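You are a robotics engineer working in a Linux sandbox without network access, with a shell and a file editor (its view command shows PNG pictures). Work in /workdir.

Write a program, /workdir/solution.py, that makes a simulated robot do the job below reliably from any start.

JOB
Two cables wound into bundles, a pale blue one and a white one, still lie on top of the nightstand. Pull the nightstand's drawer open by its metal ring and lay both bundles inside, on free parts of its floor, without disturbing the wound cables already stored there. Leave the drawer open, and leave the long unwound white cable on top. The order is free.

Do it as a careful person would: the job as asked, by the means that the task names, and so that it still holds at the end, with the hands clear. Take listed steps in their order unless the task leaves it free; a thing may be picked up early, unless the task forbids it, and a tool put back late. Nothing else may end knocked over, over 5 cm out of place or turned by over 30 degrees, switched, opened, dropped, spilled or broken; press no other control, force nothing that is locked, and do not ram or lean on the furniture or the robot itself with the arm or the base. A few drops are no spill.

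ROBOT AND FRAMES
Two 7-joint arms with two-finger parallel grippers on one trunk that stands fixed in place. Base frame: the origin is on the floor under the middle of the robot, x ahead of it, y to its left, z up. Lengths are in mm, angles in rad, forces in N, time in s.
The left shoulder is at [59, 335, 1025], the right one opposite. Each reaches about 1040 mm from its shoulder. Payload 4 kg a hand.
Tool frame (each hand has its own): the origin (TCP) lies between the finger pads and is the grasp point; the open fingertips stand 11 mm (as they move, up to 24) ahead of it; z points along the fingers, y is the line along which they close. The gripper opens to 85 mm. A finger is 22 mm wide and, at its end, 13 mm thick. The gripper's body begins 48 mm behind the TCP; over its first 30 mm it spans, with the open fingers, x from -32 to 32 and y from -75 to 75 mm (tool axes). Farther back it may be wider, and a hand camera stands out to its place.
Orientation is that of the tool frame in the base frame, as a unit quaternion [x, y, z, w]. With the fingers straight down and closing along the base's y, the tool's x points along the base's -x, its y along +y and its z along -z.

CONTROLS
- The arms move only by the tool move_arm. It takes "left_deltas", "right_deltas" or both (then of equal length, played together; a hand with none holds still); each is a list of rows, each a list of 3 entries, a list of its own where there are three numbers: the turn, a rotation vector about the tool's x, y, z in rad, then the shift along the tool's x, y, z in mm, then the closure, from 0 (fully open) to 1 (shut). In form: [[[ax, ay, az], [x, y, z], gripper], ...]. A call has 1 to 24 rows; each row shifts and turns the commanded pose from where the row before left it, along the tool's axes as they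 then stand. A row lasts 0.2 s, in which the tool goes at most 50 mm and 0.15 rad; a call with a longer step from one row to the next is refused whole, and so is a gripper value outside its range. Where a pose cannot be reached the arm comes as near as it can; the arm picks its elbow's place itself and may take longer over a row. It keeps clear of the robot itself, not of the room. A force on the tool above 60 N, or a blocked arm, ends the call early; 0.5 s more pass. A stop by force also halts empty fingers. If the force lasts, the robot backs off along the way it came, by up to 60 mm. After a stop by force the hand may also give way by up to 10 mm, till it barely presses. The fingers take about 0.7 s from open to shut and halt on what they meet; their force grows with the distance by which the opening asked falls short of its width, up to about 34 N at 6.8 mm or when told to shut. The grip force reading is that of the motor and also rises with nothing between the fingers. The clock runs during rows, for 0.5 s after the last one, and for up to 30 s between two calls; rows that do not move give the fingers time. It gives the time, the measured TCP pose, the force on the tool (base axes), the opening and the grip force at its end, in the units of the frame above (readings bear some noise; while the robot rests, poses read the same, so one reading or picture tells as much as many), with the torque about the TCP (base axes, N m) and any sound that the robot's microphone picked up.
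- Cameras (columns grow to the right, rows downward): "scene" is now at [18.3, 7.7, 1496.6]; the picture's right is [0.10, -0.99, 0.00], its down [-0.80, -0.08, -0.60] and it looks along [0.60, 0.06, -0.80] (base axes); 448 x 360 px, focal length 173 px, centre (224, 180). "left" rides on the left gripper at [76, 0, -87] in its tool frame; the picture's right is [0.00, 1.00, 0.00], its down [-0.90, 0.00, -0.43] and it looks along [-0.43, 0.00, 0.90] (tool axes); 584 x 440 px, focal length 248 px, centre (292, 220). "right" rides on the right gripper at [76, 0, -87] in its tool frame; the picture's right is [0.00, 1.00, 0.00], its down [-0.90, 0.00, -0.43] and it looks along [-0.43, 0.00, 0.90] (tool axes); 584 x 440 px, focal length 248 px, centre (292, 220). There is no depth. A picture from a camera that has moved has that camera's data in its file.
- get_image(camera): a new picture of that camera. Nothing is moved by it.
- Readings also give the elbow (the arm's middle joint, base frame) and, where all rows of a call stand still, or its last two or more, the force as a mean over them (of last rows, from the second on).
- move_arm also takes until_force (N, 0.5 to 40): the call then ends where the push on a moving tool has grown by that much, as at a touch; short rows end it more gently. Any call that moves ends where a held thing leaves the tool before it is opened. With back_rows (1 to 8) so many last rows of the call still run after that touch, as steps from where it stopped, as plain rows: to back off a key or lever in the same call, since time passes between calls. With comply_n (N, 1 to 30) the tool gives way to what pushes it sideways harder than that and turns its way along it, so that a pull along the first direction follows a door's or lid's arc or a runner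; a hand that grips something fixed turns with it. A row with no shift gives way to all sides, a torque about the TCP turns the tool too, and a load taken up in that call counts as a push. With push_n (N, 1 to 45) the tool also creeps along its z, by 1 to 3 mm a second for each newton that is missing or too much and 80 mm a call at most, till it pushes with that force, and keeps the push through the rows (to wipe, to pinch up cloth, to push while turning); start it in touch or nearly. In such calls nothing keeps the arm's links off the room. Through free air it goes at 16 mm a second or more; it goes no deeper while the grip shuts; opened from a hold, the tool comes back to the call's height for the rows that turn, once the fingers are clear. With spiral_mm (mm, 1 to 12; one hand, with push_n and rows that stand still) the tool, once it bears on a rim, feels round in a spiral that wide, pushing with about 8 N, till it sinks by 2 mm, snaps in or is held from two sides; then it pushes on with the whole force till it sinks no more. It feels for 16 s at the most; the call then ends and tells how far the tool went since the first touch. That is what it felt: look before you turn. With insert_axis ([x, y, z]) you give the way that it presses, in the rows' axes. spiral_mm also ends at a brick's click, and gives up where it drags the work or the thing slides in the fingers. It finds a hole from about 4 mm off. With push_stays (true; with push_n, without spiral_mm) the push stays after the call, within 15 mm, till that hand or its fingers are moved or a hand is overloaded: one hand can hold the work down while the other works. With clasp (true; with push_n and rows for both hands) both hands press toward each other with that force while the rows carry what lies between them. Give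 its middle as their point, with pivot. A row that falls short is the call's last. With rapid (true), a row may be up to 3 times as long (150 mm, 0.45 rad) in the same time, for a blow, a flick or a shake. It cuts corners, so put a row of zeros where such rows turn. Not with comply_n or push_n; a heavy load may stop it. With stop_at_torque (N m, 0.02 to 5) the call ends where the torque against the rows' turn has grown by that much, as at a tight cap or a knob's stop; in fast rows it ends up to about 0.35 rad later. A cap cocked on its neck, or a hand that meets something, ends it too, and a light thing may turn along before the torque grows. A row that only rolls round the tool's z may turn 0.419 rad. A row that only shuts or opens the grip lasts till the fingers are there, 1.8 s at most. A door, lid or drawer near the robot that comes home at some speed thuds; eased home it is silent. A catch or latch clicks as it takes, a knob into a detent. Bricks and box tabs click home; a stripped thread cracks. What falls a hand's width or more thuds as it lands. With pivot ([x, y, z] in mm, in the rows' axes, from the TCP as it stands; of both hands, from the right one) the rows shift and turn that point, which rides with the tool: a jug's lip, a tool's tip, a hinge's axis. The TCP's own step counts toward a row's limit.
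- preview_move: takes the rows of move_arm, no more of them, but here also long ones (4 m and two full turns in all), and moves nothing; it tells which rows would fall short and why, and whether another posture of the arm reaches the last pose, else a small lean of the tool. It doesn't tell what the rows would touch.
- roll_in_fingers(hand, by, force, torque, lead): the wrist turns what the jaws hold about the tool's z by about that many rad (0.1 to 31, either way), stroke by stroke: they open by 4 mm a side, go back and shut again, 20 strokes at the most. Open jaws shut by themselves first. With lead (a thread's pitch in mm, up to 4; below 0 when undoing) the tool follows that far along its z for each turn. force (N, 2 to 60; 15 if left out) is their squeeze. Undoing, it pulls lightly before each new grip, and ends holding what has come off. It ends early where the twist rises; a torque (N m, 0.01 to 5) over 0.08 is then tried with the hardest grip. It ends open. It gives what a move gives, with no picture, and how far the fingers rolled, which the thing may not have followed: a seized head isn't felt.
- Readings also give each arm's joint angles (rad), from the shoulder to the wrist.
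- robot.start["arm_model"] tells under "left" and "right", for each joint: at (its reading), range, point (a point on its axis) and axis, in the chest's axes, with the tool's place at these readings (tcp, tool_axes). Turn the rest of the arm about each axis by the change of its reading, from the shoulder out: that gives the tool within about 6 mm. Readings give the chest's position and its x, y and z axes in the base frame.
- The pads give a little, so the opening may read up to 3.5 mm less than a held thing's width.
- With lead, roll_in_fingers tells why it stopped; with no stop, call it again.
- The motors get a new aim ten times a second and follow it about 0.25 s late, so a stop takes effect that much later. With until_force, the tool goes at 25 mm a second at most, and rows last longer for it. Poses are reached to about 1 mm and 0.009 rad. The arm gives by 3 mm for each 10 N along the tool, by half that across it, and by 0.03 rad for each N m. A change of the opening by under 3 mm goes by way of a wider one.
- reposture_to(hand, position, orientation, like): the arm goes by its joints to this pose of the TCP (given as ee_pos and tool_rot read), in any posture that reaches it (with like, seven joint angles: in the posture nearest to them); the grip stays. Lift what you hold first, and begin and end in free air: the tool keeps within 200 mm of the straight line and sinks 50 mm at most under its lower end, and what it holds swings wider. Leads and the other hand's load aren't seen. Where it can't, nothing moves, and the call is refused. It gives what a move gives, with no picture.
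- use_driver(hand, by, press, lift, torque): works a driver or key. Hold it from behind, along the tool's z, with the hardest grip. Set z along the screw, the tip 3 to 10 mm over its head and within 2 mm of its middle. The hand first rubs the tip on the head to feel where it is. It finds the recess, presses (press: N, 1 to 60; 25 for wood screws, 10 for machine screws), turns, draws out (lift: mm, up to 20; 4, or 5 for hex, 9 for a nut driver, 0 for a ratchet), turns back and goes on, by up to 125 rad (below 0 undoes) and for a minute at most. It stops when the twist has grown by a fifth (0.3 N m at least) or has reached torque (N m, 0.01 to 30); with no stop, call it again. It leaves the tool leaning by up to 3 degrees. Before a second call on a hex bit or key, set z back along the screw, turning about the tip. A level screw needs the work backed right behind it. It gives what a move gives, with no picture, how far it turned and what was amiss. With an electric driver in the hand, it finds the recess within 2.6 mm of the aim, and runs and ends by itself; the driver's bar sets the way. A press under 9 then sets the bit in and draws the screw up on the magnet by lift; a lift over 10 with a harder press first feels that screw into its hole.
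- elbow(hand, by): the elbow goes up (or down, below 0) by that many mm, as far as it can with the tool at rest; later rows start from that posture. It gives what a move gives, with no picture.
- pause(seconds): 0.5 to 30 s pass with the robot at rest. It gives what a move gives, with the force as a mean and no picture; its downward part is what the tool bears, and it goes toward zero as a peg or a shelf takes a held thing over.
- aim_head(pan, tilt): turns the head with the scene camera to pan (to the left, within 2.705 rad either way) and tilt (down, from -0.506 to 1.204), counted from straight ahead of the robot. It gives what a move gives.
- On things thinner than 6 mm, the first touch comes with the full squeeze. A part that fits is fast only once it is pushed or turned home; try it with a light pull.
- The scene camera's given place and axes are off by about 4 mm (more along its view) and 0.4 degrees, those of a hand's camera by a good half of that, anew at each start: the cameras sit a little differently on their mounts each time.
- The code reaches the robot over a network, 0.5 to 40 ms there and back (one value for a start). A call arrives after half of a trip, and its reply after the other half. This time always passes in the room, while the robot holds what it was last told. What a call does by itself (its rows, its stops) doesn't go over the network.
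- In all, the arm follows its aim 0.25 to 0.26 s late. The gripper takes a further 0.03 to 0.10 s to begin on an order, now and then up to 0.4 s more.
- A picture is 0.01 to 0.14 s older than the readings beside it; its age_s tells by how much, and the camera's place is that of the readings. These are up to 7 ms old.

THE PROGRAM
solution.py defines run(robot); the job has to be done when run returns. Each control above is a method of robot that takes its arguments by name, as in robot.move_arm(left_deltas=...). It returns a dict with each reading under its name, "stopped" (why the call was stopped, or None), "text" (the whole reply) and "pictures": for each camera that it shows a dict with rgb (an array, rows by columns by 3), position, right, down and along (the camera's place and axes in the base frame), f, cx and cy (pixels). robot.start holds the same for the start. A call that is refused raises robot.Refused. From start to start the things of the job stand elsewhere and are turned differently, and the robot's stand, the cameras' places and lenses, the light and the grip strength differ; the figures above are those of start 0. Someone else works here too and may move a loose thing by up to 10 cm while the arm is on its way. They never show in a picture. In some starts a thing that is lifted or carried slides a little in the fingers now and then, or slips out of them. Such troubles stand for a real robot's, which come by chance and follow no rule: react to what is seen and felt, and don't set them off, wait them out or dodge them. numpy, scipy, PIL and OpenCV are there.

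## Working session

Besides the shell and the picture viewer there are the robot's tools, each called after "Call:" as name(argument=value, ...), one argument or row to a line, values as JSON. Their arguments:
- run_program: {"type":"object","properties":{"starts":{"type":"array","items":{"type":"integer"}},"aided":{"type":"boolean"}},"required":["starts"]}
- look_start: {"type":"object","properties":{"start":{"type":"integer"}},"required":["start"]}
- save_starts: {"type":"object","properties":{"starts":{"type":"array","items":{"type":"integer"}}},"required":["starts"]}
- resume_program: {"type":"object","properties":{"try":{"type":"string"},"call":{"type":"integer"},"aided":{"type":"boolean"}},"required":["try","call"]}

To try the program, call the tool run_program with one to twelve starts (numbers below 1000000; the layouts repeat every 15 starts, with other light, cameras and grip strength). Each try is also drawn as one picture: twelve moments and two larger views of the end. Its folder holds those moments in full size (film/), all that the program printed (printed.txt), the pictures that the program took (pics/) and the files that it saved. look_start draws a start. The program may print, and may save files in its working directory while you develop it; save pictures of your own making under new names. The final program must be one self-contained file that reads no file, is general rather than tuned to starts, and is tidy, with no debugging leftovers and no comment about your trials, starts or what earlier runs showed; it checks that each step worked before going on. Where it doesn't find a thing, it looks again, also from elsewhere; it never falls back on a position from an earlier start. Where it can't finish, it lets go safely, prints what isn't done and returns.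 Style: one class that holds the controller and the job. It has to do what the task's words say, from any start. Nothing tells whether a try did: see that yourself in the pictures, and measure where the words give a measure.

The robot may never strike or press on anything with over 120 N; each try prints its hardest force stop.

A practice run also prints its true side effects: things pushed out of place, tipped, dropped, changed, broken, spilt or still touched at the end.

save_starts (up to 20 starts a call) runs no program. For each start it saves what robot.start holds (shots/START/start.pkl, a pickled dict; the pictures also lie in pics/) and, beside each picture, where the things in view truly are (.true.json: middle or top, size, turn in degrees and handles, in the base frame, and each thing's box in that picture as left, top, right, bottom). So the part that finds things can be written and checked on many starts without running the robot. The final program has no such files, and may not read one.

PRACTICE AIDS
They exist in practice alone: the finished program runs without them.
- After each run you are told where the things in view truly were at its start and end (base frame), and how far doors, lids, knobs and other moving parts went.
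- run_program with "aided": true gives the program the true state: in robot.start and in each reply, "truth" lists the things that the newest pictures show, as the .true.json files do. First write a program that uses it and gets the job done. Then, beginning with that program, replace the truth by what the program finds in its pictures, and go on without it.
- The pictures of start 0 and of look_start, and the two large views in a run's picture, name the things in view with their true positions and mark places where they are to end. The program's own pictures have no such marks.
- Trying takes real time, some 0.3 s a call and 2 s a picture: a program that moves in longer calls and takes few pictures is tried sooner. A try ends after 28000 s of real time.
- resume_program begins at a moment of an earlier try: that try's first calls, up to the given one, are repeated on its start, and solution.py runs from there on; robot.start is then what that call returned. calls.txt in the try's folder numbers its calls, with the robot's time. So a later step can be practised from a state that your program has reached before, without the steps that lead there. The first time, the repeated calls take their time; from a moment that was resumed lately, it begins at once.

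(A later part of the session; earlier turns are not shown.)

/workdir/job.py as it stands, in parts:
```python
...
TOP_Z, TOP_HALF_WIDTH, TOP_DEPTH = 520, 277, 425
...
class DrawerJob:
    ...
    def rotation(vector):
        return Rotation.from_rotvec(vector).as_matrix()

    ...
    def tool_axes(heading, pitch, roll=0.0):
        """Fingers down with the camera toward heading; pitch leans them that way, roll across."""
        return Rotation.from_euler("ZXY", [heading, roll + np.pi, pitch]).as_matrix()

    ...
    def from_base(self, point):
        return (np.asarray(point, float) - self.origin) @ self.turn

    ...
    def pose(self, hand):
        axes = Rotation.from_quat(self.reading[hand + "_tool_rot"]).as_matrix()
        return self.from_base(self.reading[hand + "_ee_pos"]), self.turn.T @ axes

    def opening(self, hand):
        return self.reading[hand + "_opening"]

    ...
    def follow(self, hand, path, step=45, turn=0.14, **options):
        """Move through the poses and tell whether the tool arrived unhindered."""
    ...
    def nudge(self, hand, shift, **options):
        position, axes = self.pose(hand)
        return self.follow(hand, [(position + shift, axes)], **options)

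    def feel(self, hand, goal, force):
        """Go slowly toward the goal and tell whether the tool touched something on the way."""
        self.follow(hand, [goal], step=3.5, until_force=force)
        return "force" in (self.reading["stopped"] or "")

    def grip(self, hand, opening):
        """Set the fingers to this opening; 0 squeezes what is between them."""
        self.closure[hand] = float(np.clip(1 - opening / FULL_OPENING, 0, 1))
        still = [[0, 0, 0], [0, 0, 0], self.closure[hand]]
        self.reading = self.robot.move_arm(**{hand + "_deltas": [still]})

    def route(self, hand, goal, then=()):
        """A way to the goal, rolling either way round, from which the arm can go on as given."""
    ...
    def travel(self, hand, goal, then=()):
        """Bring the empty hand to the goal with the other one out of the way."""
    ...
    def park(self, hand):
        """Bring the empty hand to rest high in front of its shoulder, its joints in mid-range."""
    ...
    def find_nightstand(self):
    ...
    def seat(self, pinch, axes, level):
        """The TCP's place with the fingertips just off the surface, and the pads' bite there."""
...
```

View /workdir/v/a.png

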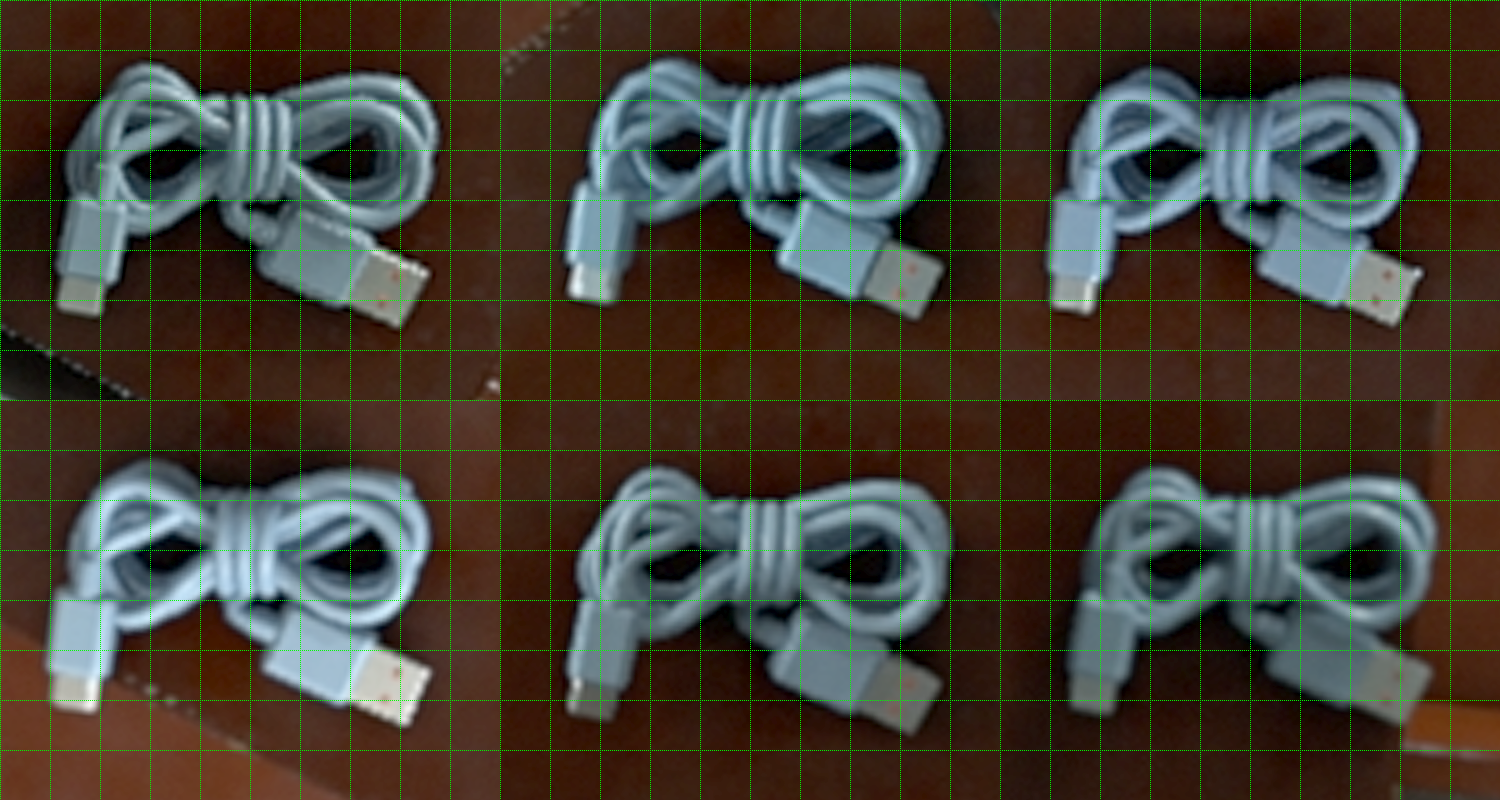

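```bash
cd /workdir && cat > exp_grasp.py <<'E'

import json as _json
OUT=np.array([(-36,0),(-35,12),(-28,24),(-20,27),(-13,25),(-8,21),(8,21),(18,25),(30,25),(37,15),(36,3),(30,-4),(25,-6),(25,-9),(35,-14),(30,-25),(17,-19),(2,-13),(3,-9),(-5,-5),(-6,0),(-12,-2),(-22,-7),(-26,-6),(-27,-15),(-29,-22),(-37,-22),(-38,-15)],float)
OUT=np.vstack([np.linspace(a,b,12) for a,b in zip(OUT,np.roll(OUT,-1,0))])
class _Exp(DrawerJob):
    def truth(s,hand):
        r=s.robot.get_image(camera=hand); T=r['truth']
        if isinstance(T,dict): T=T.get('things',T)
        for t in T:
            if t.get('size') and t['name']=='wound cable' and abs(t['size'][0]-74)<1 and t['centre'][2]>480: return t
    def run(s):
        rng=np.random.default_rng(int(abs(s.reading['left_ee_pos'][0]*10+s.reading['right_ee_pos'][1]*1000)))
        s.find_nightstand(); hand='left'; s.park('right')
        home=np.array([85.,130.]); log=open('trials.jsonl','a')
        s.travel(hand,(np.array([60,130,700.]),s.tool_axes(0,0)))
        for n in range(N):
            t=s.truth(hand)
            if t is None:
                s.travel(hand,(np.array([40,130,750.]),s.tool_axes(0,0))); t=s.truth(hand)
                if t is None: break
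            c=s.from_base(t['centre']); th=np.radians(t['yaw'])-np.arctan2(s.turn[1,0],s.turn[0,0]); flip=t['tilt']>90
            if c[0]<10 or abs(c[1])>255: break
            for k in range(30):
                P=pick(rng) if n else dict(phi=0,off=6,tip=1.5,pitch=0,rev=int(rng.integers(2)),sq=0)
                sgn=-1 if flip else 1
                h=th+sgn*np.radians(P['phi']); fr=np.array([[np.cos(h),-np.sin(h)],[np.sin(h),np.cos(h)]])
                R=np.array([[np.cos(th),-np.sin(th)],[np.sin(th),np.cos(th)]])
                al,ac=(((OUT-(0,8))*(1,sgn))@R.T@fr).T; c0=c[:2]+R@(0,8*sgn)
                band=abs(al-P['off'])<=13; lo,hi=ac[band].min(),ac[band].max(); mid=(lo+hi)/2
                gap=min(85,2*abs(ac[abs(al-P['off'])<=17]-mid).max()+12)
                head=(h+np.pi*P['rev']+np.pi)%(2*np.pi)-np.pi
                if abs(head)>2.1: continue
                pit=np.radians(P['pitch']); axes=s.tool_axes(head,pit)
                pin=SimpleNamespace(centre=c0+fr@(P['off'],mid),width=hi-lo,gap=gap,tip_height=P['tip'])
                pos,bite=s.seat(pin,axes,TOP_Z)
                s.closure[hand]=1-gap/85
                path=s.route(hand,(pos-50*axes[:,2],axes),[(pos,axes)])
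                if path: break
            else: break
            s.follow(hand,path); s.follow(hand,[(pos-10*axes[:,2],axes)],step=20); s.follow(hand,[(pos,axes)],step=10)
            P.update(n=n,flip=bool(flip),t0=t['tilt'],w=round(hi-lo,1),err=(s.pose(hand)[0]-pos).round(1).tolist())
            s.grip(hand,0); ops=[s.opening(hand)]; P['F']=s.reading[hand+'_grip_force']; P['Fz']=s.reading[hand+'_wrist_force'][2]
            if P['sq']: s.grip(hand,ops[0]-P['sq']); P['F2']=s.reading[hand+'_grip_force']
            ok=s.follow(hand,[(pos+25*Z,axes)],step=15); ops.append(s.opening(hand))
            yaw=((np.pi/2-th+np.pi/2)%np.pi-np.pi/2); yaw=float(np.clip(head+yaw,-1.9,1.9)-head)
            p2=np.append(home+s.rotation(yaw*Z)[:2,:2]@(pos[:2]-c[:2]),pos[2]); a2=s.rotation(yaw*Z)@axes
            if ops[-1]>5:
                s.follow(hand,[(pos+25*Z+d,axes) for d in (15*X,0*X,15*Y,0*X)]+[(p2+25*Z,a2)],step=20,turn=.1); ops.append(s.opening(hand))
            if ops[-1]>5:
                s.reading=s.robot.pause(seconds=4); ops.append(s.opening(hand))
            if ops[-1]>5:
                t2=s.truth(hand); P['t1']=t2 and t2['tilt']; P['dz']=t2 and round(t2['centre'][2]-t['centre'][2]-(s.pose(hand)[0][2]-pos[2]),1)
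                s.feel(hand,(p2,a2),3)
            P['ops']=ops; print(_json.dumps(P),file=log,flush=True)
            s.grip(hand,gap); s.nudge(hand,-60*s.pose(hand)[1][:,2],step=25)
        print('trials',n)
def run(robot): _Exp(robot).run()
N=36
def pick(rng): return dict(phi=int(rng.integers(-30,31)),off=int(rng.integers(-16,25)),tip=float(rng.choice([-1,2.5])),pitch=int(rng.choice([0,12,24])),rev=int(rng.integers(2)),sq=0)
E
cat job.py exp_grasp.py > solution.py
```

```text
(no output)
```

Call:
run_program(
  starts=[103,13,28,43,6,21],
  aided=true,
)

```text
start 103: the program ran to its end; ended at 650 s after 513 calls; force stops 0; side effects: none; picture: runs/013_start103/film.png
truly, at the start (base frame, mm): nightstand drawer middle [850.0, 51.0, 419.0], slid to 0.0 (shut 0.0, open 300.0); wound cable middle [697.0, 169.0, 529.0], turned -10.0 degrees; wound cable middle [714.0, -28.0, 534.0], turned -123.0 degrees; nightstand drawer ring middle [658.0, 51.0, 435.0], turned to 0.0 degrees (shut 0.0, open 100.0); handset middle [514.0, -527.0, 606.0], turned -90.0 degrees
truly, at the end (base frame, mm): nightstand drawer middle [850.0, 51.0, 419.0], slid to 0.0 (shut 0.0, open 300.0); wound cable middle [756.0, 169.0, 529.0], turned -56.0 degrees; wound cable middle [714.0, -28.0, 534.0], turned -123.0 degrees; small plug middle [768.0, 54.0, 523.0], turned 123.0 degrees; nightstand drawer ring middle [658.0, 51.0, 435.0], turned to 0.0 degrees (shut 0.0, open 100.0); charging cable middle [950.0, 80.0, 523.0]; handset middle [514.0, -527.0, 606.0], turned -90.0 degrees; star key middle [473.0, -584.0, 585.0], slid to -0.0 (shut 0.0, open 2.0); seven key middle [497.0, -584.0, 585.0], slid to -0.0 (shut 0.0, open 2.0); four key middle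 [521.0, -584.0, 585.0], slid to -0.0 (shut 0.0, open 2.0); telephone middle [515.0, -575.0, 571.0], turned -90.0 degrees; one key middle [545.0, -584.0, 585.0], slid to -0.0 (shut 0.0, open 2.0); zero key middle [473.0, -606.0, 585.0], slid to -0.0 (shut 0.0, open 2.0); eight key middle [497.0, -606.0, 585.0], slid to -0.0 (shut 0.0, open 2.0); five key middle [521.0, -606.0, 585.0], slid to -0.0 (shut 0.0, open 2.0); two key middle [545.0, -606.0, 585.0], slid to -0.0 (shut 0.0, open 2.0)
truly, parts that move: nightstand drawer slides from 0 (shut) to 300 (open) mm: 0 at the start, 0 to 0 on the way, 0 at the end; nightstand drawer ring turns from 0 (shut) to 100 (open) degrees: 0 at the start, 0 to 0 on the way, 0 at the end; room light switch turns from -4 (shut) to 4 (open) degrees: 4.5 at the start, 4.5 to 4.5 on the way, 4.5 at the end; hall light switch turns from -4 (shut) to 4 (open) degrees: 4.5 at the start, 4.5 to 4.5 on the way, 4.5 at the end; please clean switch turns from -4 (shut) to 4 (open) degrees: -4.5 at the start, -4.5 to -4.5 on the way, -4.5 at the end; do not disturb switch turns from -4 (shut) to 4 (open) degrees: -4.5 at the start, -4.5 to -4.5 on the way, -4.5 at the end; star key slides from 0 (shut) to 2 (open) mm: -0 at the start, -0 to -0 on the way, -0 at the end; seven key slides from 0 (shut) to 2 (open) mm: -0 at the start, -0 to -0 on the way, -0 at the end
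trials 35

start 13: the program ran to its end; ended at 706 s after 543 calls; force stops 0; side effects: none; picture: runs/013_start13/film.png
truly, at the start (base frame, mm): nightstand drawer middle [850.0, 50.0, 419.0], slid to 0.0 (shut 0.0, open 300.0); wound cable middle [697.0, 169.0, 529.0], turned -10.0 degrees; wound cable middle [714.0, -28.0, 534.0], turned -123.0 degrees; handset middle [514.0, -527.0, 606.0], turned -90.0 degrees; nightstand drawer ring middle [658.0, 50.0, 435.0], turned to 0.0 degrees (shut 0.0, open 100.0); telephone middle [515.0, -575.0, 571.0], turned -90.0 degrees; wide plug middle [883.0, -82.0, 524.0], turned -171.0 degrees; telephone line middle [819.0, -429.0, 544.0]
truly, at the end (base frame, mm): nightstand drawer middle [850.0, 50.0, 419.0], slid to 0.0 (shut 0.0, open 300.0); wound cable middle [755.0, 180.0, 529.0], turned 103.0 degrees; wound cable middle [714.0, -28.0, 534.0], turned -123.0 degrees; small plug middle [764.0, 65.0, 523.0], turned 123.0 degrees; nightstand drawer ring middle [658.0, 50.0, 435.0], turned to 0.0 degrees (shut 0.0, open 100.0); charging cable middle [950.0, 81.0, 523.0]; handset middle [514.0, -527.0, 606.0], turned -90.0 degrees; star key middle [473.0, -584.0, 585.0], slid to -0.0 (shut 0.0, open 2.0); seven key middle [497.0, -584.0, 585.0], slid to -0.0 (shut 0.0, open 2.0); four key middle [521.0, -584.0, 585.0], slid to -0.0 (shut 0.0, open 2.0); telephone middle [515.0, -575.0, 571.0], turned -90.0 degrees; one key middle [545.0, -584.0, 585.0], slid to -0.0 (shut 0.0, open 2.0); zero key middle [473.0, -606.0, 585.0], slid to -0.0 (shut 0.0, open 2.0); eight key middle [497.0, -606.0, 585.0], slid to -0.0 (shut 0.0, open 2.0); five key middle [521.0, -606.0, 585.0], slid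 to -0.0 (shut 0.0, open 2.0); two key middle [545.0, -606.0, 585.0], slid to -0.0 (shut 0.0, open 2.0)
truly, parts that move: nightstand drawer slides from 0 (shut) to 300 (open) mm: 0 at the start, 0 to 0 on the way, 0 at the end; nightstand drawer ring turns from 0 (shut) to 100 (open) degrees: 0 at the start, 0 to 0 on the way, 0 at the end; room light switch turns from -4 (shut) to 4 (open) degrees: 4.5 at the start, 4.5 to 4.5 on the way, 4.5 at the end; hall light switch turns from -4 (shut) to 4 (open) degrees: 4.5 at the start, 4.5 to 4.5 on the way, 4.5 at the end; please clean switch turns from -4 (shut) to 4 (open) degrees: -4.5 at the start, -4.5 to -4.5 on the way, -4.5 at the end; do not disturb switch turns from -4 (shut) to 4 (open) degrees: -4.5 at the start, -4.5 to -4.5 on the way, -4.5 at the end; star key slides from 0 (shut) to 2 (open) mm: -0 at the start, -0 to -0 on the way, -0 at the end; seven key slides from 0 (shut) to 2 (open) mm: -0 at the start, -0 to -0 on the way, -0 at the end
trials 35

start 28: the program ran to its end; ended at 711 s after 524 calls; force stops 0; side effects: none; picture: runs/013_start28/film.png
truly, at the start (base frame, mm): nightstand drawer middle [850.0, 50.0, 419.0], slid to 0.0 (shut 0.0, open 300.0); wound cable middle [697.0, 169.0, 529.0], turned -10.0 degrees; wound cable middle [714.0, -28.0, 534.0], turned -123.0 degrees; handset middle [514.0, -527.0, 606.0], turned -90.0 degrees; small plug middle [768.0, 53.0, 523.0], turned 123.0 degrees; nightstand drawer ring middle [658.0, 50.0, 435.0], turned to 0.0 degrees (shut 0.0, open 100.0); telephone middle [515.0, -575.0, 571.0], turned -90.0 degrees; wide plug middle [883.0, -82.0, 524.0], turned -171.0 degrees
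truly, at the end (base frame, mm): nightstand drawer middle [850.0, 50.0, 419.0], slid to 0.0 (shut 0.0, open 300.0); wound cable middle [751.0, 179.0, 529.0], turned 89.0 degrees; wound cable middle [714.0, -28.0, 534.0], turned -123.0 degrees; small plug middle [768.0, 53.0, 523.0], turned 123.0 degrees; nightstand drawer ring middle [658.0, 50.0, 435.0], turned to 0.0 degrees (shut 0.0, open 100.0); charging cable middle [950.0, 79.0, 523.0]; handset middle [514.0, -527.0, 606.0], turned -90.0 degrees; star key middle [473.0, -584.0, 585.0], slid to -0.0 (shut 0.0, open 2.0); seven key middle [497.0, -584.0, 585.0], slid to -0.0 (shut 0.0, open 2.0); four key middle [521.0, -584.0, 585.0], slid to -0.0 (shut 0.0, open 2.0); telephone middle [515.0, -575.0, 571.0], turned -90.0 degrees; one key middle [545.0, -584.0, 585.0], slid to -0.0 (shut 0.0, open 2.0); zero key middle [473.0, -606.0, 585.0], slid to -0.0 (shut 0.0, open 2.0); eight key middle [497.0, -606.0, 585.0], slid to -0.0 (shut 0.0, open 2.0); five key middle [521.0, -606.0, 585.0], slid to -0.0 (shut 0.0, open 2.0); two key middle [545.0, -606.0, 585.0], slid to -0.0 (shut 0.0, open 2.0)
truly, parts that move: nightstand drawer slides from 0 (shut) to 300 (open) mm: 0 at the start, 0 to 0 on the way, 0 at the end; nightstand drawer ring turns from 0 (shut) to 100 (open) degrees: 0 at the start, 0 to 0 on the way, 0 at the end; room light switch turns from -4 (shut) to 4 (open) degrees: 4.5 at the start, 4.5 to 4.5 on the way, 4.5 at the end; hall light switch turns from -4 (shut) to 4 (open) degrees: 4.5 at the start, 4.5 to 4.5 on the way, 4.5 at the end; please clean switch turns from -4 (shut) to 4 (open) degrees: -4.5 at the start, -4.5 to -4.5 on the way, -4.5 at the end; do not disturb switch turns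 from -4 (shut) to 4 (open) degrees: -4.5 at the start, -4.5 to -4.5 on the way, -4.5 at the end; star key slides from 0 (shut) to 2 (open) mm: -0 at the start, -0 to -0 on the way, -0 at the end; seven key slides from 0 (shut) to 2 (open) mm: -0 at the start, -0 to -0 on the way, -0 at the end
trials 35

start 43: the program ran to its end; ended at 695 s after 531 calls; force stops 0; side effects: none; picture: runs/013_start43/film.png
truly, at the start (base frame, mm): nightstand drawer middle [850.0, 50.0, 419.0], slid to 0.0 (shut 0.0, open 300.0); wound cable middle [697.0, 169.0, 529.0], turned -10.0 degrees; wound cable middle [714.0, -28.0, 534.0], turned -123.0 degrees; handset middle [514.0, -527.0, 606.0], turned -90.0 degrees
truly, at the end (base frame, mm): nightstand drawer middle [850.0, 50.0, 419.0], slid to 0.0 (shut 0.0, open 300.0); wound cable middle [755.0, 181.0, 529.0], turned -89.0 degrees; wound cable middle [714.0, -28.0, 534.0], turned -123.0 degrees; small plug middle [768.0, 53.0, 523.0], turned 123.0 degrees; nightstand drawer ring middle [658.0, 50.0, 435.0], turned to 0.0 degrees (shut 0.0, open 100.0); charging cable middle [950.0, 79.0, 523.0]; handset middle [514.0, -527.0, 606.0], turned -90.0 degrees; star key middle [473.0, -584.0, 585.0], slid to -0.0 (shut 0.0, open 2.0); seven key middle [497.0, -584.0, 585.0], slid to -0.0 (shut 0.0, open 2.0); four key middle [521.0, -584.0, 585.0], slid to -0.0 (shut 0.0, open 2.0); telephone middle [515.0, -575.0, 571.0], turned -90.0 degrees; one key middle [545.0, -584.0, 585.0], slid to -0.0 (shut 0.0, open 2.0); zero key middle [473.0, -606.0, 585.0], slid to -0.0 (shut 0.0, open 2.0); eight key middle [497.0, -606.0, 585.0], slid to -0.0 (shut 0.0, open 2.0); five key middle [521.0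, -606.0, 585.0], slid to -0.0 (shut 0.0, open 2.0); two key middle [545.0, -606.0, 585.0], slid to -0.0 (shut 0.0, open 2.0)
truly, parts that move: nightstand drawer slides from 0 (shut) to 300 (open) mm: 0 at the start, 0 to 0 on the way, 0 at the end; nightstand drawer ring turns from 0 (shut) to 100 (open) degrees: 0 at the start, 0 to 0 on the way, 0 at the end; room light switch turns from -4 (shut) to 4 (open) degrees: 4.5 at the start, 4.5 to 4.5 on the way, 4.5 at the end; hall light switch turns from -4 (shut) to 4 (open) degrees: 4.5 at the start, 4.5 to 4.5 on the way, 4.5 at the end; wall bed lamp switch turns from -4 (shut) to 4 (open) degrees: -4.5 at the start, -4.5 to -4.5 on the way, -4.5 at the end; window bed lamp switch turns from -4 (shut) to 4 (open) degrees: -4.5 at the start, -4.5 to -4.5 on the way, -4.5 at the end; please clean switch turns from -4 (shut) to 4 (open) degrees: -4.5 at the start, -4.5 to -4.5 on the way, -4.5 at the end; night light switch turns from -4 (shut) to 4 (open) degrees: -4.5 at the start, -4.5 to -4.5 on the way, -4.5 at the end
trials 35

start 6: the program ran to its end; ended at 666 s after 495 calls; force stops 0; side effects: hank on the floor; hank was dropped, not set down; picture: runs/013_start6/film.png
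truly, at the start (base frame, mm): nightstand drawer middle [850.0, 50.0, 419.0], slid to 0.0 (shut 0.0, open 300.0); wound cable middle [724.0, 252.0, 529.0], turned -85.0 degrees; wound cable middle [735.0, -47.0, 534.0], turned -143.0 degrees; nightstand drawer ring middle [658.0, 50.0, 435.0], turned to 0.0 degrees (shut 0.0, open 100.0); wide plug middle [883.0, -82.0, 524.0], turned -171.0 degrees; handset middle [514.0, -527.0, 606.0], turned -90.0 degrees
truly, at the end (base frame, mm): nightstand drawer middle [850.0, 50.0, 419.0], slid to 0.0 (shut 0.0, open 300.0); wound cable middle [435.0, -236.0, 9.0], turned -154.0 degrees; wound cable middle [735.0, -47.0, 534.0], turned -143.0 degrees; nightstand drawer ring middle [658.0, 50.0, 435.0], turned to 0.0 degrees (shut 0.0, open 100.0); charging cable middle [950.0, 79.0, 523.0]; handset middle [514.0, -527.0, 606.0], turned -90.0 degrees; star key middle [473.0, -584.0, 585.0], slid to -0.0 (shut 0.0, open 2.0); seven key middle [497.0, -584.0, 585.0], slid to -0.0 (shut 0.0, open 2.0); four key middle [521.0, -584.0, 585.0], slid to -0.0 (shut 0.0, open 2.0); telephone middle [515.0, -575.0, 571.0], turned -90.0 degrees; one key middle [545.0, -584.0, 585.0], slid to -0.0 (shut 0.0, open 2.0); zero key middle [473.0, -606.0, 585.0], slid to -0.0 (shut 0.0, open 2.0); eight key middle [497.0, -606.0, 585.0], slid to -0.0 (shut 0.0, open 2.0); five key middle [521.0, -606.0, 585.0], slid to -0.0 (shut 0.0, open 2.0); two key middle [545.0, -606.0, 585.0], slid to -0.0 (shut 0.0, open 2.0); hash key middle [473.0, -628.0, 585.0], slid to -0.0 (shut 0.0, open 2.0)
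truly, parts that move: nightstand drawer slides from 0 (shut) to 300 (open) mm: 0 at the start, 0 to 0 on the way, 0 at the end; nightstand drawer ring turns from 0 (shut) to 100 (open) degrees: 0 at the start, 0 to 0 on the way, 0 at the end; room light switch turns from -4 (shut) to 4 (open) degrees: 4.5 at the start, 4.5 to 4.5 on the way, 4.5 at the end; hall light switch turns from -4 (shut) to 4 (open) degrees: 4.5 at the start, 4.5 to 4.5 on the way, 4.5 at the end; wall bed lamp switch turns from -4 (shut) to 4 (open) degrees: -4.5 at the start, -4.5 to -4.5 on the way, -4.5 at the end; window bed lamp switch turns from -4 (shut) to 4 (open) degrees: -4.5 at the start, -4.5 to -4.5 on the way, -4.5 at the end; please clean switch turns from -4 (shut) to 4 (open) degrees: -4.5 at the start, -4.5 to -4.5 on the way, -4.5 at the end; do not disturb switch turns from -4 (shut) to 4 (open) degrees: -4.5 at the start, -4.5 to -4.5 on the way, -4.5 at the end
trials 35

start 21: the program ran to its end; ended at 681 s after 499 calls; force stops 0; side effects: none; picture: runs/013_start21/film.png
truly, at the start (base frame, mm): nightstand drawer middle [850.0, 50.0, 419.0], slid to 0.0 (shut 0.0, open 300.0); wound cable middle [724.0, 252.0, 529.0], turned -85.0 degrees; wound cable middle [735.0, -47.0, 534.0], turned -143.0 degrees; nightstand drawer ring middle [658.0, 50.0, 435.0], turned to 0.0 degrees (shut 0.0, open 100.0)
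truly, at the end (base frame, mm): nightstand drawer middle [850.0, 50.0, 419.0], slid to 0.0 (shut 0.0, open 300.0); wound cable middle [754.0, 190.0, 529.0], turned 112.0 degrees; wound cable middle [735.0, -47.0, 534.0], turned -143.0 degrees; small plug middle [768.0, 53.0, 523.0], turned 123.0 degrees; nightstand drawer ring middle [658.0, 50.0, 435.0], turned to 0.0 degrees (shut 0.0, open 100.0); charging cable middle [950.0, 79.0, 523.0]; handset middle [514.0, -527.0, 606.0], turned -90.0 degrees; star key middle [473.0, -584.0, 585.0], slid to -0.0 (shut 0.0, open 2.0); seven key middle [497.0, -584.0, 585.0], slid to -0.0 (shut 0.0, open 2.0); four key middle [521.0, -584.0, 585.0], slid to -0.0 (shut 0.0, open 2.0); telephone middle [515.0, -575.0, 571.0], turned -90.0 degrees; one key middle [545.0, -584.0, 585.0], slid to -0.0 (shut 0.0, open 2.0); zero key middle [473.0, -606.0, 585.0], slid to -0.0 (shut 0.0, open 2.0); eight key middle [497.0, -606.0, 585.0], slid to -0.0 (shut 0.0, open 2.0); five key middle [521.0, -606.0, 585.0], slid to -0.0 (shut 0.0, open 2.0); two key middle [545.0, -606.0, 585.0], slid to -0.0 (shut 0.0, open 2.0)
truly, parts that move: nightstand drawer slides from 0 (shut) to 300 (open) mm: 0 at the start, 0 to 0 on the way, 0 at the end; nightstand drawer ring turns from 0 (shut) to 100 (open) degrees: 0 at the start, 0 to 0 on the way, 0 at the end; room light switch turns from -4 (shut) to 4 (open) degrees: 4.5 at the start, 4.5 to 4.5 on the way, 4.5 at the end; hall light switch turns from -4 (shut) to 4 (open) degrees: 4.5 at the start, 4.5 to 4.5 on the way, 4.5 at the end; please clean switch turns from -4 (shut) to 4 (open) degrees: -4.5 at the start, -4.5 to -4.5 on the way, -4.5 at the end; do not disturb switch turns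 from -4 (shut) to 4 (open) degrees: -4.5 at the start, -4.5 to -4.5 on the way, -4.5 at the end; star key slides from 0 (shut) to 2 (open) mm: -0 at the start, -0 to -0 on the way, -0 at the end; seven key slides from 0 (shut) to 2 (open) mm: -0 at the start, -0 to -0 on the way, -0 at the end
trials 35
```

```bash
cd /workdir && cat > an_grasp.py <<'E'
import json,glob,sys,numpy as np
T=[]
for pat in sys.argv[1:]:
  for f in sorted(glob.glob(f'/workdir/runs/{pat}/trials.jsonl')):
    for l in open(f):
        p=json.loads(l); p['run']=f.split('/')[-2][9:]; o=p['ops']
        p['slip']=len(o)<4 or o[-1]<5; p['drift']=o[0]-o[-1]
        p['roll']=None if p['slip'] or p.get('t1') is None else abs(p['t1']-p['t0'])
        p['good']=not p['slip'] and p['drift']<1.0
        T.append(p)
def tab(key,T=T,f=lambda v:v):
    for v in sorted({f(p[key]) for p in T}):
        S=[p for p in T if f(p[key])==v]
        print(f'  {key}={v}: n={len(S)} slip={sum(p["slip"] for p in S)} drift>1={sum(not p["slip"] and not p["good"] for p in S)} F={np.mean([p["F"] for p in S]):.0f}')
if __name__=='__main__':
    for k in ('run','tip','pitch','rev','flip','sq'): tab(k)
    tab('off',f=lambda v:v//6*6); tab('phi',f=lambda v:v//10*10)
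E
python an_grasp.py '013*'; python - <<'E'
import sys; sys.argv=['x','013*']; sys.path.insert(0,'/workdir')
from an_grasp import *
import cv2
ims=[]
for tip in (-1,2.5):
    im=np.full((640,620,3),255,np.uint8)
    for o in range(-15,25,5): cv2.line(im,(0,int(40+(o+16)*14)),(620,int(40+(o+16)*14)),(230,230,230),1); cv2.putText(im,str(o),(0,int(40+(o+16)*14)),0,.4,(0,0,0),1)
    for a in range(-30,31,10): cv2.line(im,(310+a*9,0),(310+a*9,640),(230,230,230),1); cv2.putText(im,str(a),(310+a*9,12),0,.4,(0,0,0),1)
    for p in T:
        if p['tip']!=tip: continue
        c=(0,0,255) if p['slip'] else (0,150,0) if p['good'] else (0,150,255)
        xy=(310+p['phi']*9,int(40+(p['off']+16)*14))
        cv2.circle(im,xy,5,c,1 if p['flip'] else -1); cv2.putText(im,f"{p['ops'][0]:.0f}"+(f"/{p['roll']}" if p['roll'] is not None else ''),(xy[0]+6,xy[1]+4),0,.36,c,1)
    ims.append(im)
cv2.imwrite('/workdir/v/a.png',np.hstack(ims))
E
```

```text
  run=103: n=36 slip=5 drift>1=8 F=42
  run=13: n=36 slip=5 drift>1=0 F=40
  run=21: n=36 slip=2 drift>1=1 F=26
  run=28: n=36 slip=0 drift>1=0 F=24
  run=43: n=36 slip=1 drift>1=2 F=33
  run=6: n=36 slip=3 drift>1=3 F=37
  tip=-1.0: n=100 slip=5 drift>1=8 F=33
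  tip=1.5: n=6 slip=0 drift>1=0 F=33
  tip=2.5: n=110 slip=11 drift>1=6 F=34
  pitch=0: n=87 slip=1 drift>1=2 F=34
  pitch=12: n=68 slip=6 drift>1=4 F=33
  pitch=24: n=61 slip=9 drift>1=8 F=34
  rev=0: n=131 slip=14 drift>1=10 F=34
  rev=1: n=85 slip=2 drift>1=4 F=33
  flip=False: n=216 slip=16 drift>1=14 F=34
  sq=0: n=216 slip=16 drift>1=14 F=34
  off=-18: n=24 slip=0 drift>1=1 F=32
  off=-12: n=36 slip=1 drift>1=2 F=34
  off=-6: n=37 slip=2 drift>1=1 F=34
  off=0: n=35 slip=5 drift>1=7 F=35
  off=6: n=27 slip=3 drift>1=2 F=33
  off=12: n=22 slip=3 drift>1=0 F=33
  off=18: n=34 slip=2 drift>1=1 F=34
  off=24: n=1 slip=0 drift>1=0 F=25
  phi=-30: n=43 slip=0 drift>1=1 F=34
  phi=-20: n=26 slip=3 drift>1=0 F=32
  phi=-10: n=37 slip=4 drift>1=3 F=35
  phi=0: n=43 slip=2 drift>1=5 F=35
  phi=10: n=34 slip=5 drift>1=1 F=31
  phi=20: n=31 slip=2 drift>1=4 F=34
  phi=30: n=2 slip=0 drift>1=0 F=42
```

View /workdir/v/a.png

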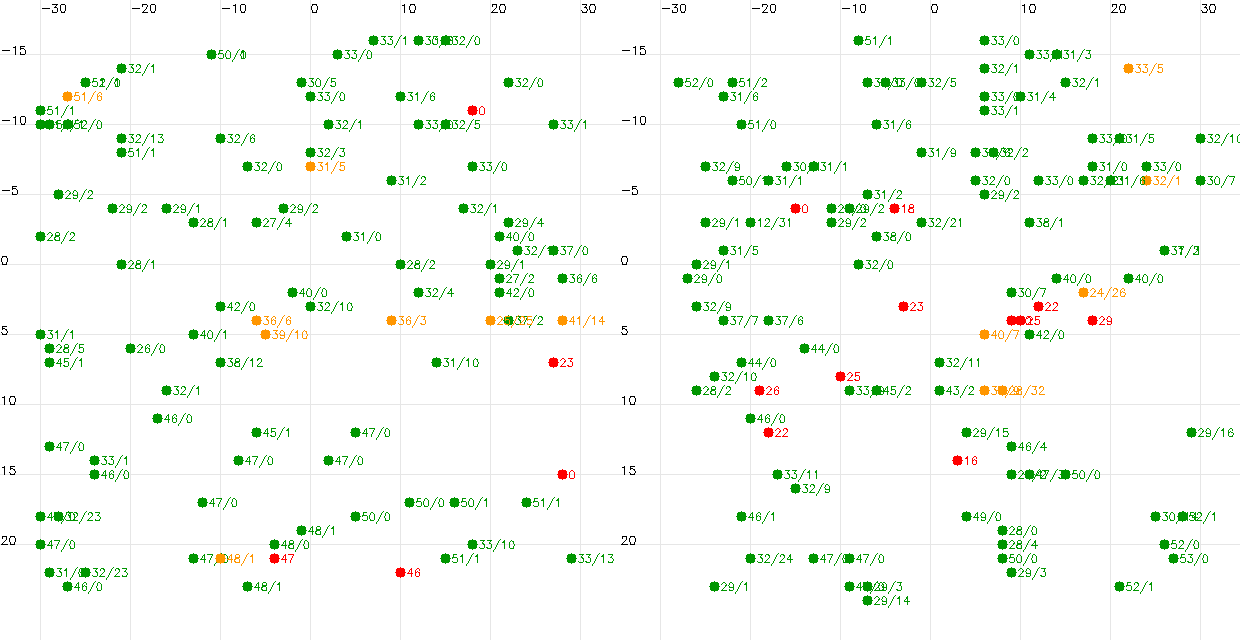

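```bash
cd /workdir && python - <<'E'
import sys; sys.argv=['x','013*']; sys.path.insert(0,'/workdir')
from an_grasp import *
for p in T:
    if not p['good']: print(p['run'],p['n'],'phi',p['phi'],'off',p['off'],'tip',p['tip'],'pit',p['pitch'],'rev',p['rev'],'w',p['w'],'err',p['err'],'F',p['F'],'Fz',p['Fz'],p['ops'],p['t0'],p.get('t1'),p.get('dz'))
for tip in (-1,2.5): print(tip,np.percentile([p['Fz'] for p in T if p['tip']==tip],[5,25,50,75,95,100]))
print(np.percentile([p['err'][2] for p in T],[0,5,25,50,75,95,100]))
E
```

```text
103 3 phi 6 off 9 tip 2.5 pit 0 rev 0 w 48.3 err [-0.8, 0.7, -1.6] F 40.6 Fz 3.0 [36.9, 36.7, 29.2, 28.8] 10 19 -0.9
103 4 phi -18 off 12 tip 2.5 pit 24 rev 0 w 45.9 err [-0.7, -0.3, -0.3] F 43.7 Fz 10.4 [22.5, 0.1] 10 None None
103 6 phi 24 off -6 tip 2.5 pit 24 rev 0 w 59.5 err [-0.1, -1.1, 0.6] F 41.8 Fz 2.8 [32.3, 32.3, 28.3, 28.3] 10 9 -7.3
103 8 phi -15 off -4 tip 2.5 pit 12 rev 0 w 37.5 err [-2.1, 2.1, 9.0] F 33.9 Fz 5.6 [0.1, 0.1] 10 None None
103 10 phi 9 off 4 tip 2.5 pit 24 rev 0 w 49.3 err [1.2, 0.2, 0.4] F 43.9 Fz 8.7 [19.9, 17.0, 0.0] 10 None None
103 11 phi 12 off 3 tip 2.5 pit 24 rev 0 w 52.7 err [0.5, -0.3, 0.2] F 39.2 Fz 11.4 [21.6, 17.8, 0.1] 10 None None
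103 12 phi 9 off 4 tip -1.0 pit 12 rev 0 w 49.3 err [-0.9, -1.1, -0.5] F 40.1 Fz 4.2 [36.5, 36.5, 30.9, 30.9] 10 7 -1.5
103 14 phi 0 off -7 tip -1.0 pit 24 rev 0 w 41.1 err [-0.1, 1.1, -1.1] F 44.1 Fz 6.6 [30.8, 30.8, 29.6, 29.6] 10 5 -3.9
103 23 phi 17 off 2 tip 2.5 pit 24 rev 0 w 58.2 err [0.2, -0.1, 0.4] F 43.5 Fz 12.6 [23.7, 20.9, 19.7, 19.7] 10 36 -12.9
103 24 phi -27 off -12 tip -1.0 pit 0 rev 1 w 58.1 err [0.6, 0.5, 0.9] F 43.2 Fz 5.2 [51.4, 51.4, 50.4, 50.3] 10 4 -1.6
103 25 phi 18 off 4 tip 2.5 pit 12 rev 0 w 60.2 err [-0.5, 0.0, 0.7] F 44.0 Fz 12.5 [28.8, 0.0] 10 None None
103 30 phi 20 off 4 tip -1.0 pit 24 rev 0 w 63.2 err [-0.4, 1.9, 0.9] F 39.2 Fz 13.4 [25.3, 21.2, 19.6, 19.6] 10 35 -18.1
103 33 phi 8 off 9 tip 2.5 pit 24 rev 0 w 49.1 err [1.1, -1.6, -0.6] F 43.2 Fz 10.0 [28.1, 18.0, 16.5, 16.5] 10 42 -16.4
13 22 phi -4 off 21 tip -1.0 pit 12 rev 0 w 49.9 err [-0.2, -1.4, -0.5] F 39.4 Fz 5.2 [47.1, 0.1] 10 None None
13 26 phi -4 off -4 tip 2.5 pit 24 rev 1 w 38.8 err [-0.3, 3.1, 6.3] F 40.7 Fz 8.4 [17.5, 0.1] 10 None None
13 27 phi 28 off 15 tip -1.0 pit 24 rev 0 w 56.4 err [-1.6, -2.3, 5.9] F 33.4 Fz 0.8 [0.2, 0.2] 10 None None
13 28 phi -19 off 9 tip 2.5 pit 12 rev 0 w 45.3 err [-0.7, 0.1, 0.7] F 40.6 Fz 6.4 [25.5, 0.1] 10 None None
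13 33 phi -10 off 8 tip 2.5 pit 12 rev 0 w 44.2 err [1.0, 0.1, 1.1] F 40.8 Fz 8.1 [25.4, 0.1] 10 None None
21 3 phi 28 off 4 tip -1.0 pit 24 rev 0 w 69.4 err [-0.4, 0.4, 0.3] F 24.6 Fz 9.1 [41.4, 28.1, 28.1, 28.1] 10 24 -14.4
21 7 phi 3 off 14 tip 2.5 pit 24 rev 0 w 49.3 err [0.2, -0.7, 1.1] F 25.6 Fz 12.0 [15.5, 0.0] 10 None None
21 9 phi 10 off 22 tip -1.0 pit 24 rev 0 w 51.3 err [0.5, 0.8, 0.4] F 24.7 Fz 8.7 [46.2, 0.0] 10 None None
43 7 phi 27 off 7 tip -1.0 pit 24 rev 0 w 65.9 err [0.4, -0.0, 2.0] F 33.3 Fz 15.8 [22.8, 20.3, 0.2] 10 None None
43 8 phi 22 off -14 tip 2.5 pit 12 rev 0 w 49.6 err [-0.1, -0.4, -0.1] F 33.8 Fz 3.5 [32.8, 30.1, 30.1, 30.1] 10 15 2.1
43 23 phi -6 off 4 tip -1.0 pit 24 rev 1 w 43.1 err [-1.2, -0.2, -0.4] F 30.3 Fz 5.0 [36.5, 27.5, 27.5, 27.5] 10 16 -5.5
6 8 phi 10 off 4 tip 2.5 pit 12 rev 0 w 50.2 err [-0.5, 0.5, 0.3] F 37.3 Fz 10.8 [24.9, 0.0] 10 None None
6 9 phi -3 off 3 tip 2.5 pit 24 rev 0 w 42.2 err [0.8, -0.5, 0.6] F 37.2 Fz 8.4 [23.1, 17.8, 0.5] 10 None None
6 13 phi 6 off 5 tip 2.5 pit 12 rev 1 w 45.6 err [-0.5, -0.1, -1.0] F 35.2 Fz 2.6 [40.5, 38.3, 38.3, 38.3] 10 17 -2.7
6 23 phi -5 off 5 tip -1.0 pit 24 rev 1 w 43.6 err [0.5, 0.7, -0.3] F 36.3 Fz 5.9 [38.9, 36.7, 36.7, 36.7] 10 20 -5.6
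6 25 phi -10 off 21 tip -1.0 pit 12 rev 0 w 48.6 err [0.1, 0.3, -0.4] F 37.4 Fz 3.6 [47.5, 46.5, 46.5, 46.5] 10 11 -1.5
6 35 phi 18 off -11 tip -1.0 pit 0 rev 1 w 49.5 err [0.6, 0.5, 0.6] F 29.0 Fz 6.5 [0.1, 0.1] 8 None None
-1 [ 2.095  3.1    4.15   5.9   10.01  15.8  ]
2.5 [-0.355  0.3    1.95   4.225 11.955 12.6  ]
[-1.8   -1.1   -0.4    0.1    0.6    1.625 11.   ]
```

```bash
cd /workdir && python - <<'E'
s=open('exp_grasp.py').read()
s=s.replace("""s.follow(hand,[(pos,axes)],step=10)
""","""s.follow(hand,[(pos,axes)],step=10)
            if s.pose(hand)[0][2]-pos[2]>3.5: s.nudge(hand,-60*s.pose(hand)[1][:,2],step=25); continue
""")
s=s.replace("""            s.grip(hand,0); ops=""","""            if P['sq']:
                ask=gap; st=[]
                while ask>6:
                    ask=min(ask-3.2,hi-lo+2) if not st and gap-(hi-lo+2)>3.2 else ask-3.2; s.grip(hand,ask); st.append((round(ask,1),s.opening(hand),s.reading[hand+'_grip_force']))
                    if s.reading[hand+'_grip_force']>P['sq']: break
                P['st']=st[-3:]; P['ns']=len(st)
            else: s.grip(hand,0)
            ops=""")
s=s.replace("""            if P['sq']: s.grip(hand,ops[0]-P['sq']); P['F2']=s.reading[hand+'_grip_force']
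""","")
s=s.replace("P['ops']=ops;","P['ops']=ops; P['Fe']=Fe;").replace("            if ops[-1]>5:\n                t2=","            Fe=s.reading[hand+'_grip_force']\n            if ops[-1]>5:\n                t2=")
s=s[:s.index('N=36')]+"""N=40
def pick(rng): return dict(phi=int(rng.integers(-25,26)),off=int(rng.integers(-18,-4) if rng.random()<.55 else rng.integers(-4,14)),tip=float(rng.choice([0,2.5])),pitch=int(rng.choice([6,18,24,32])),rev=int(rng.integers(2)),sq=int(rng.choice([0,6,6])))
"""
open('exp_grasp.py','w').write(s)
E
cat job.py exp_grasp.py > solution.py
```

```text
(no output)
```

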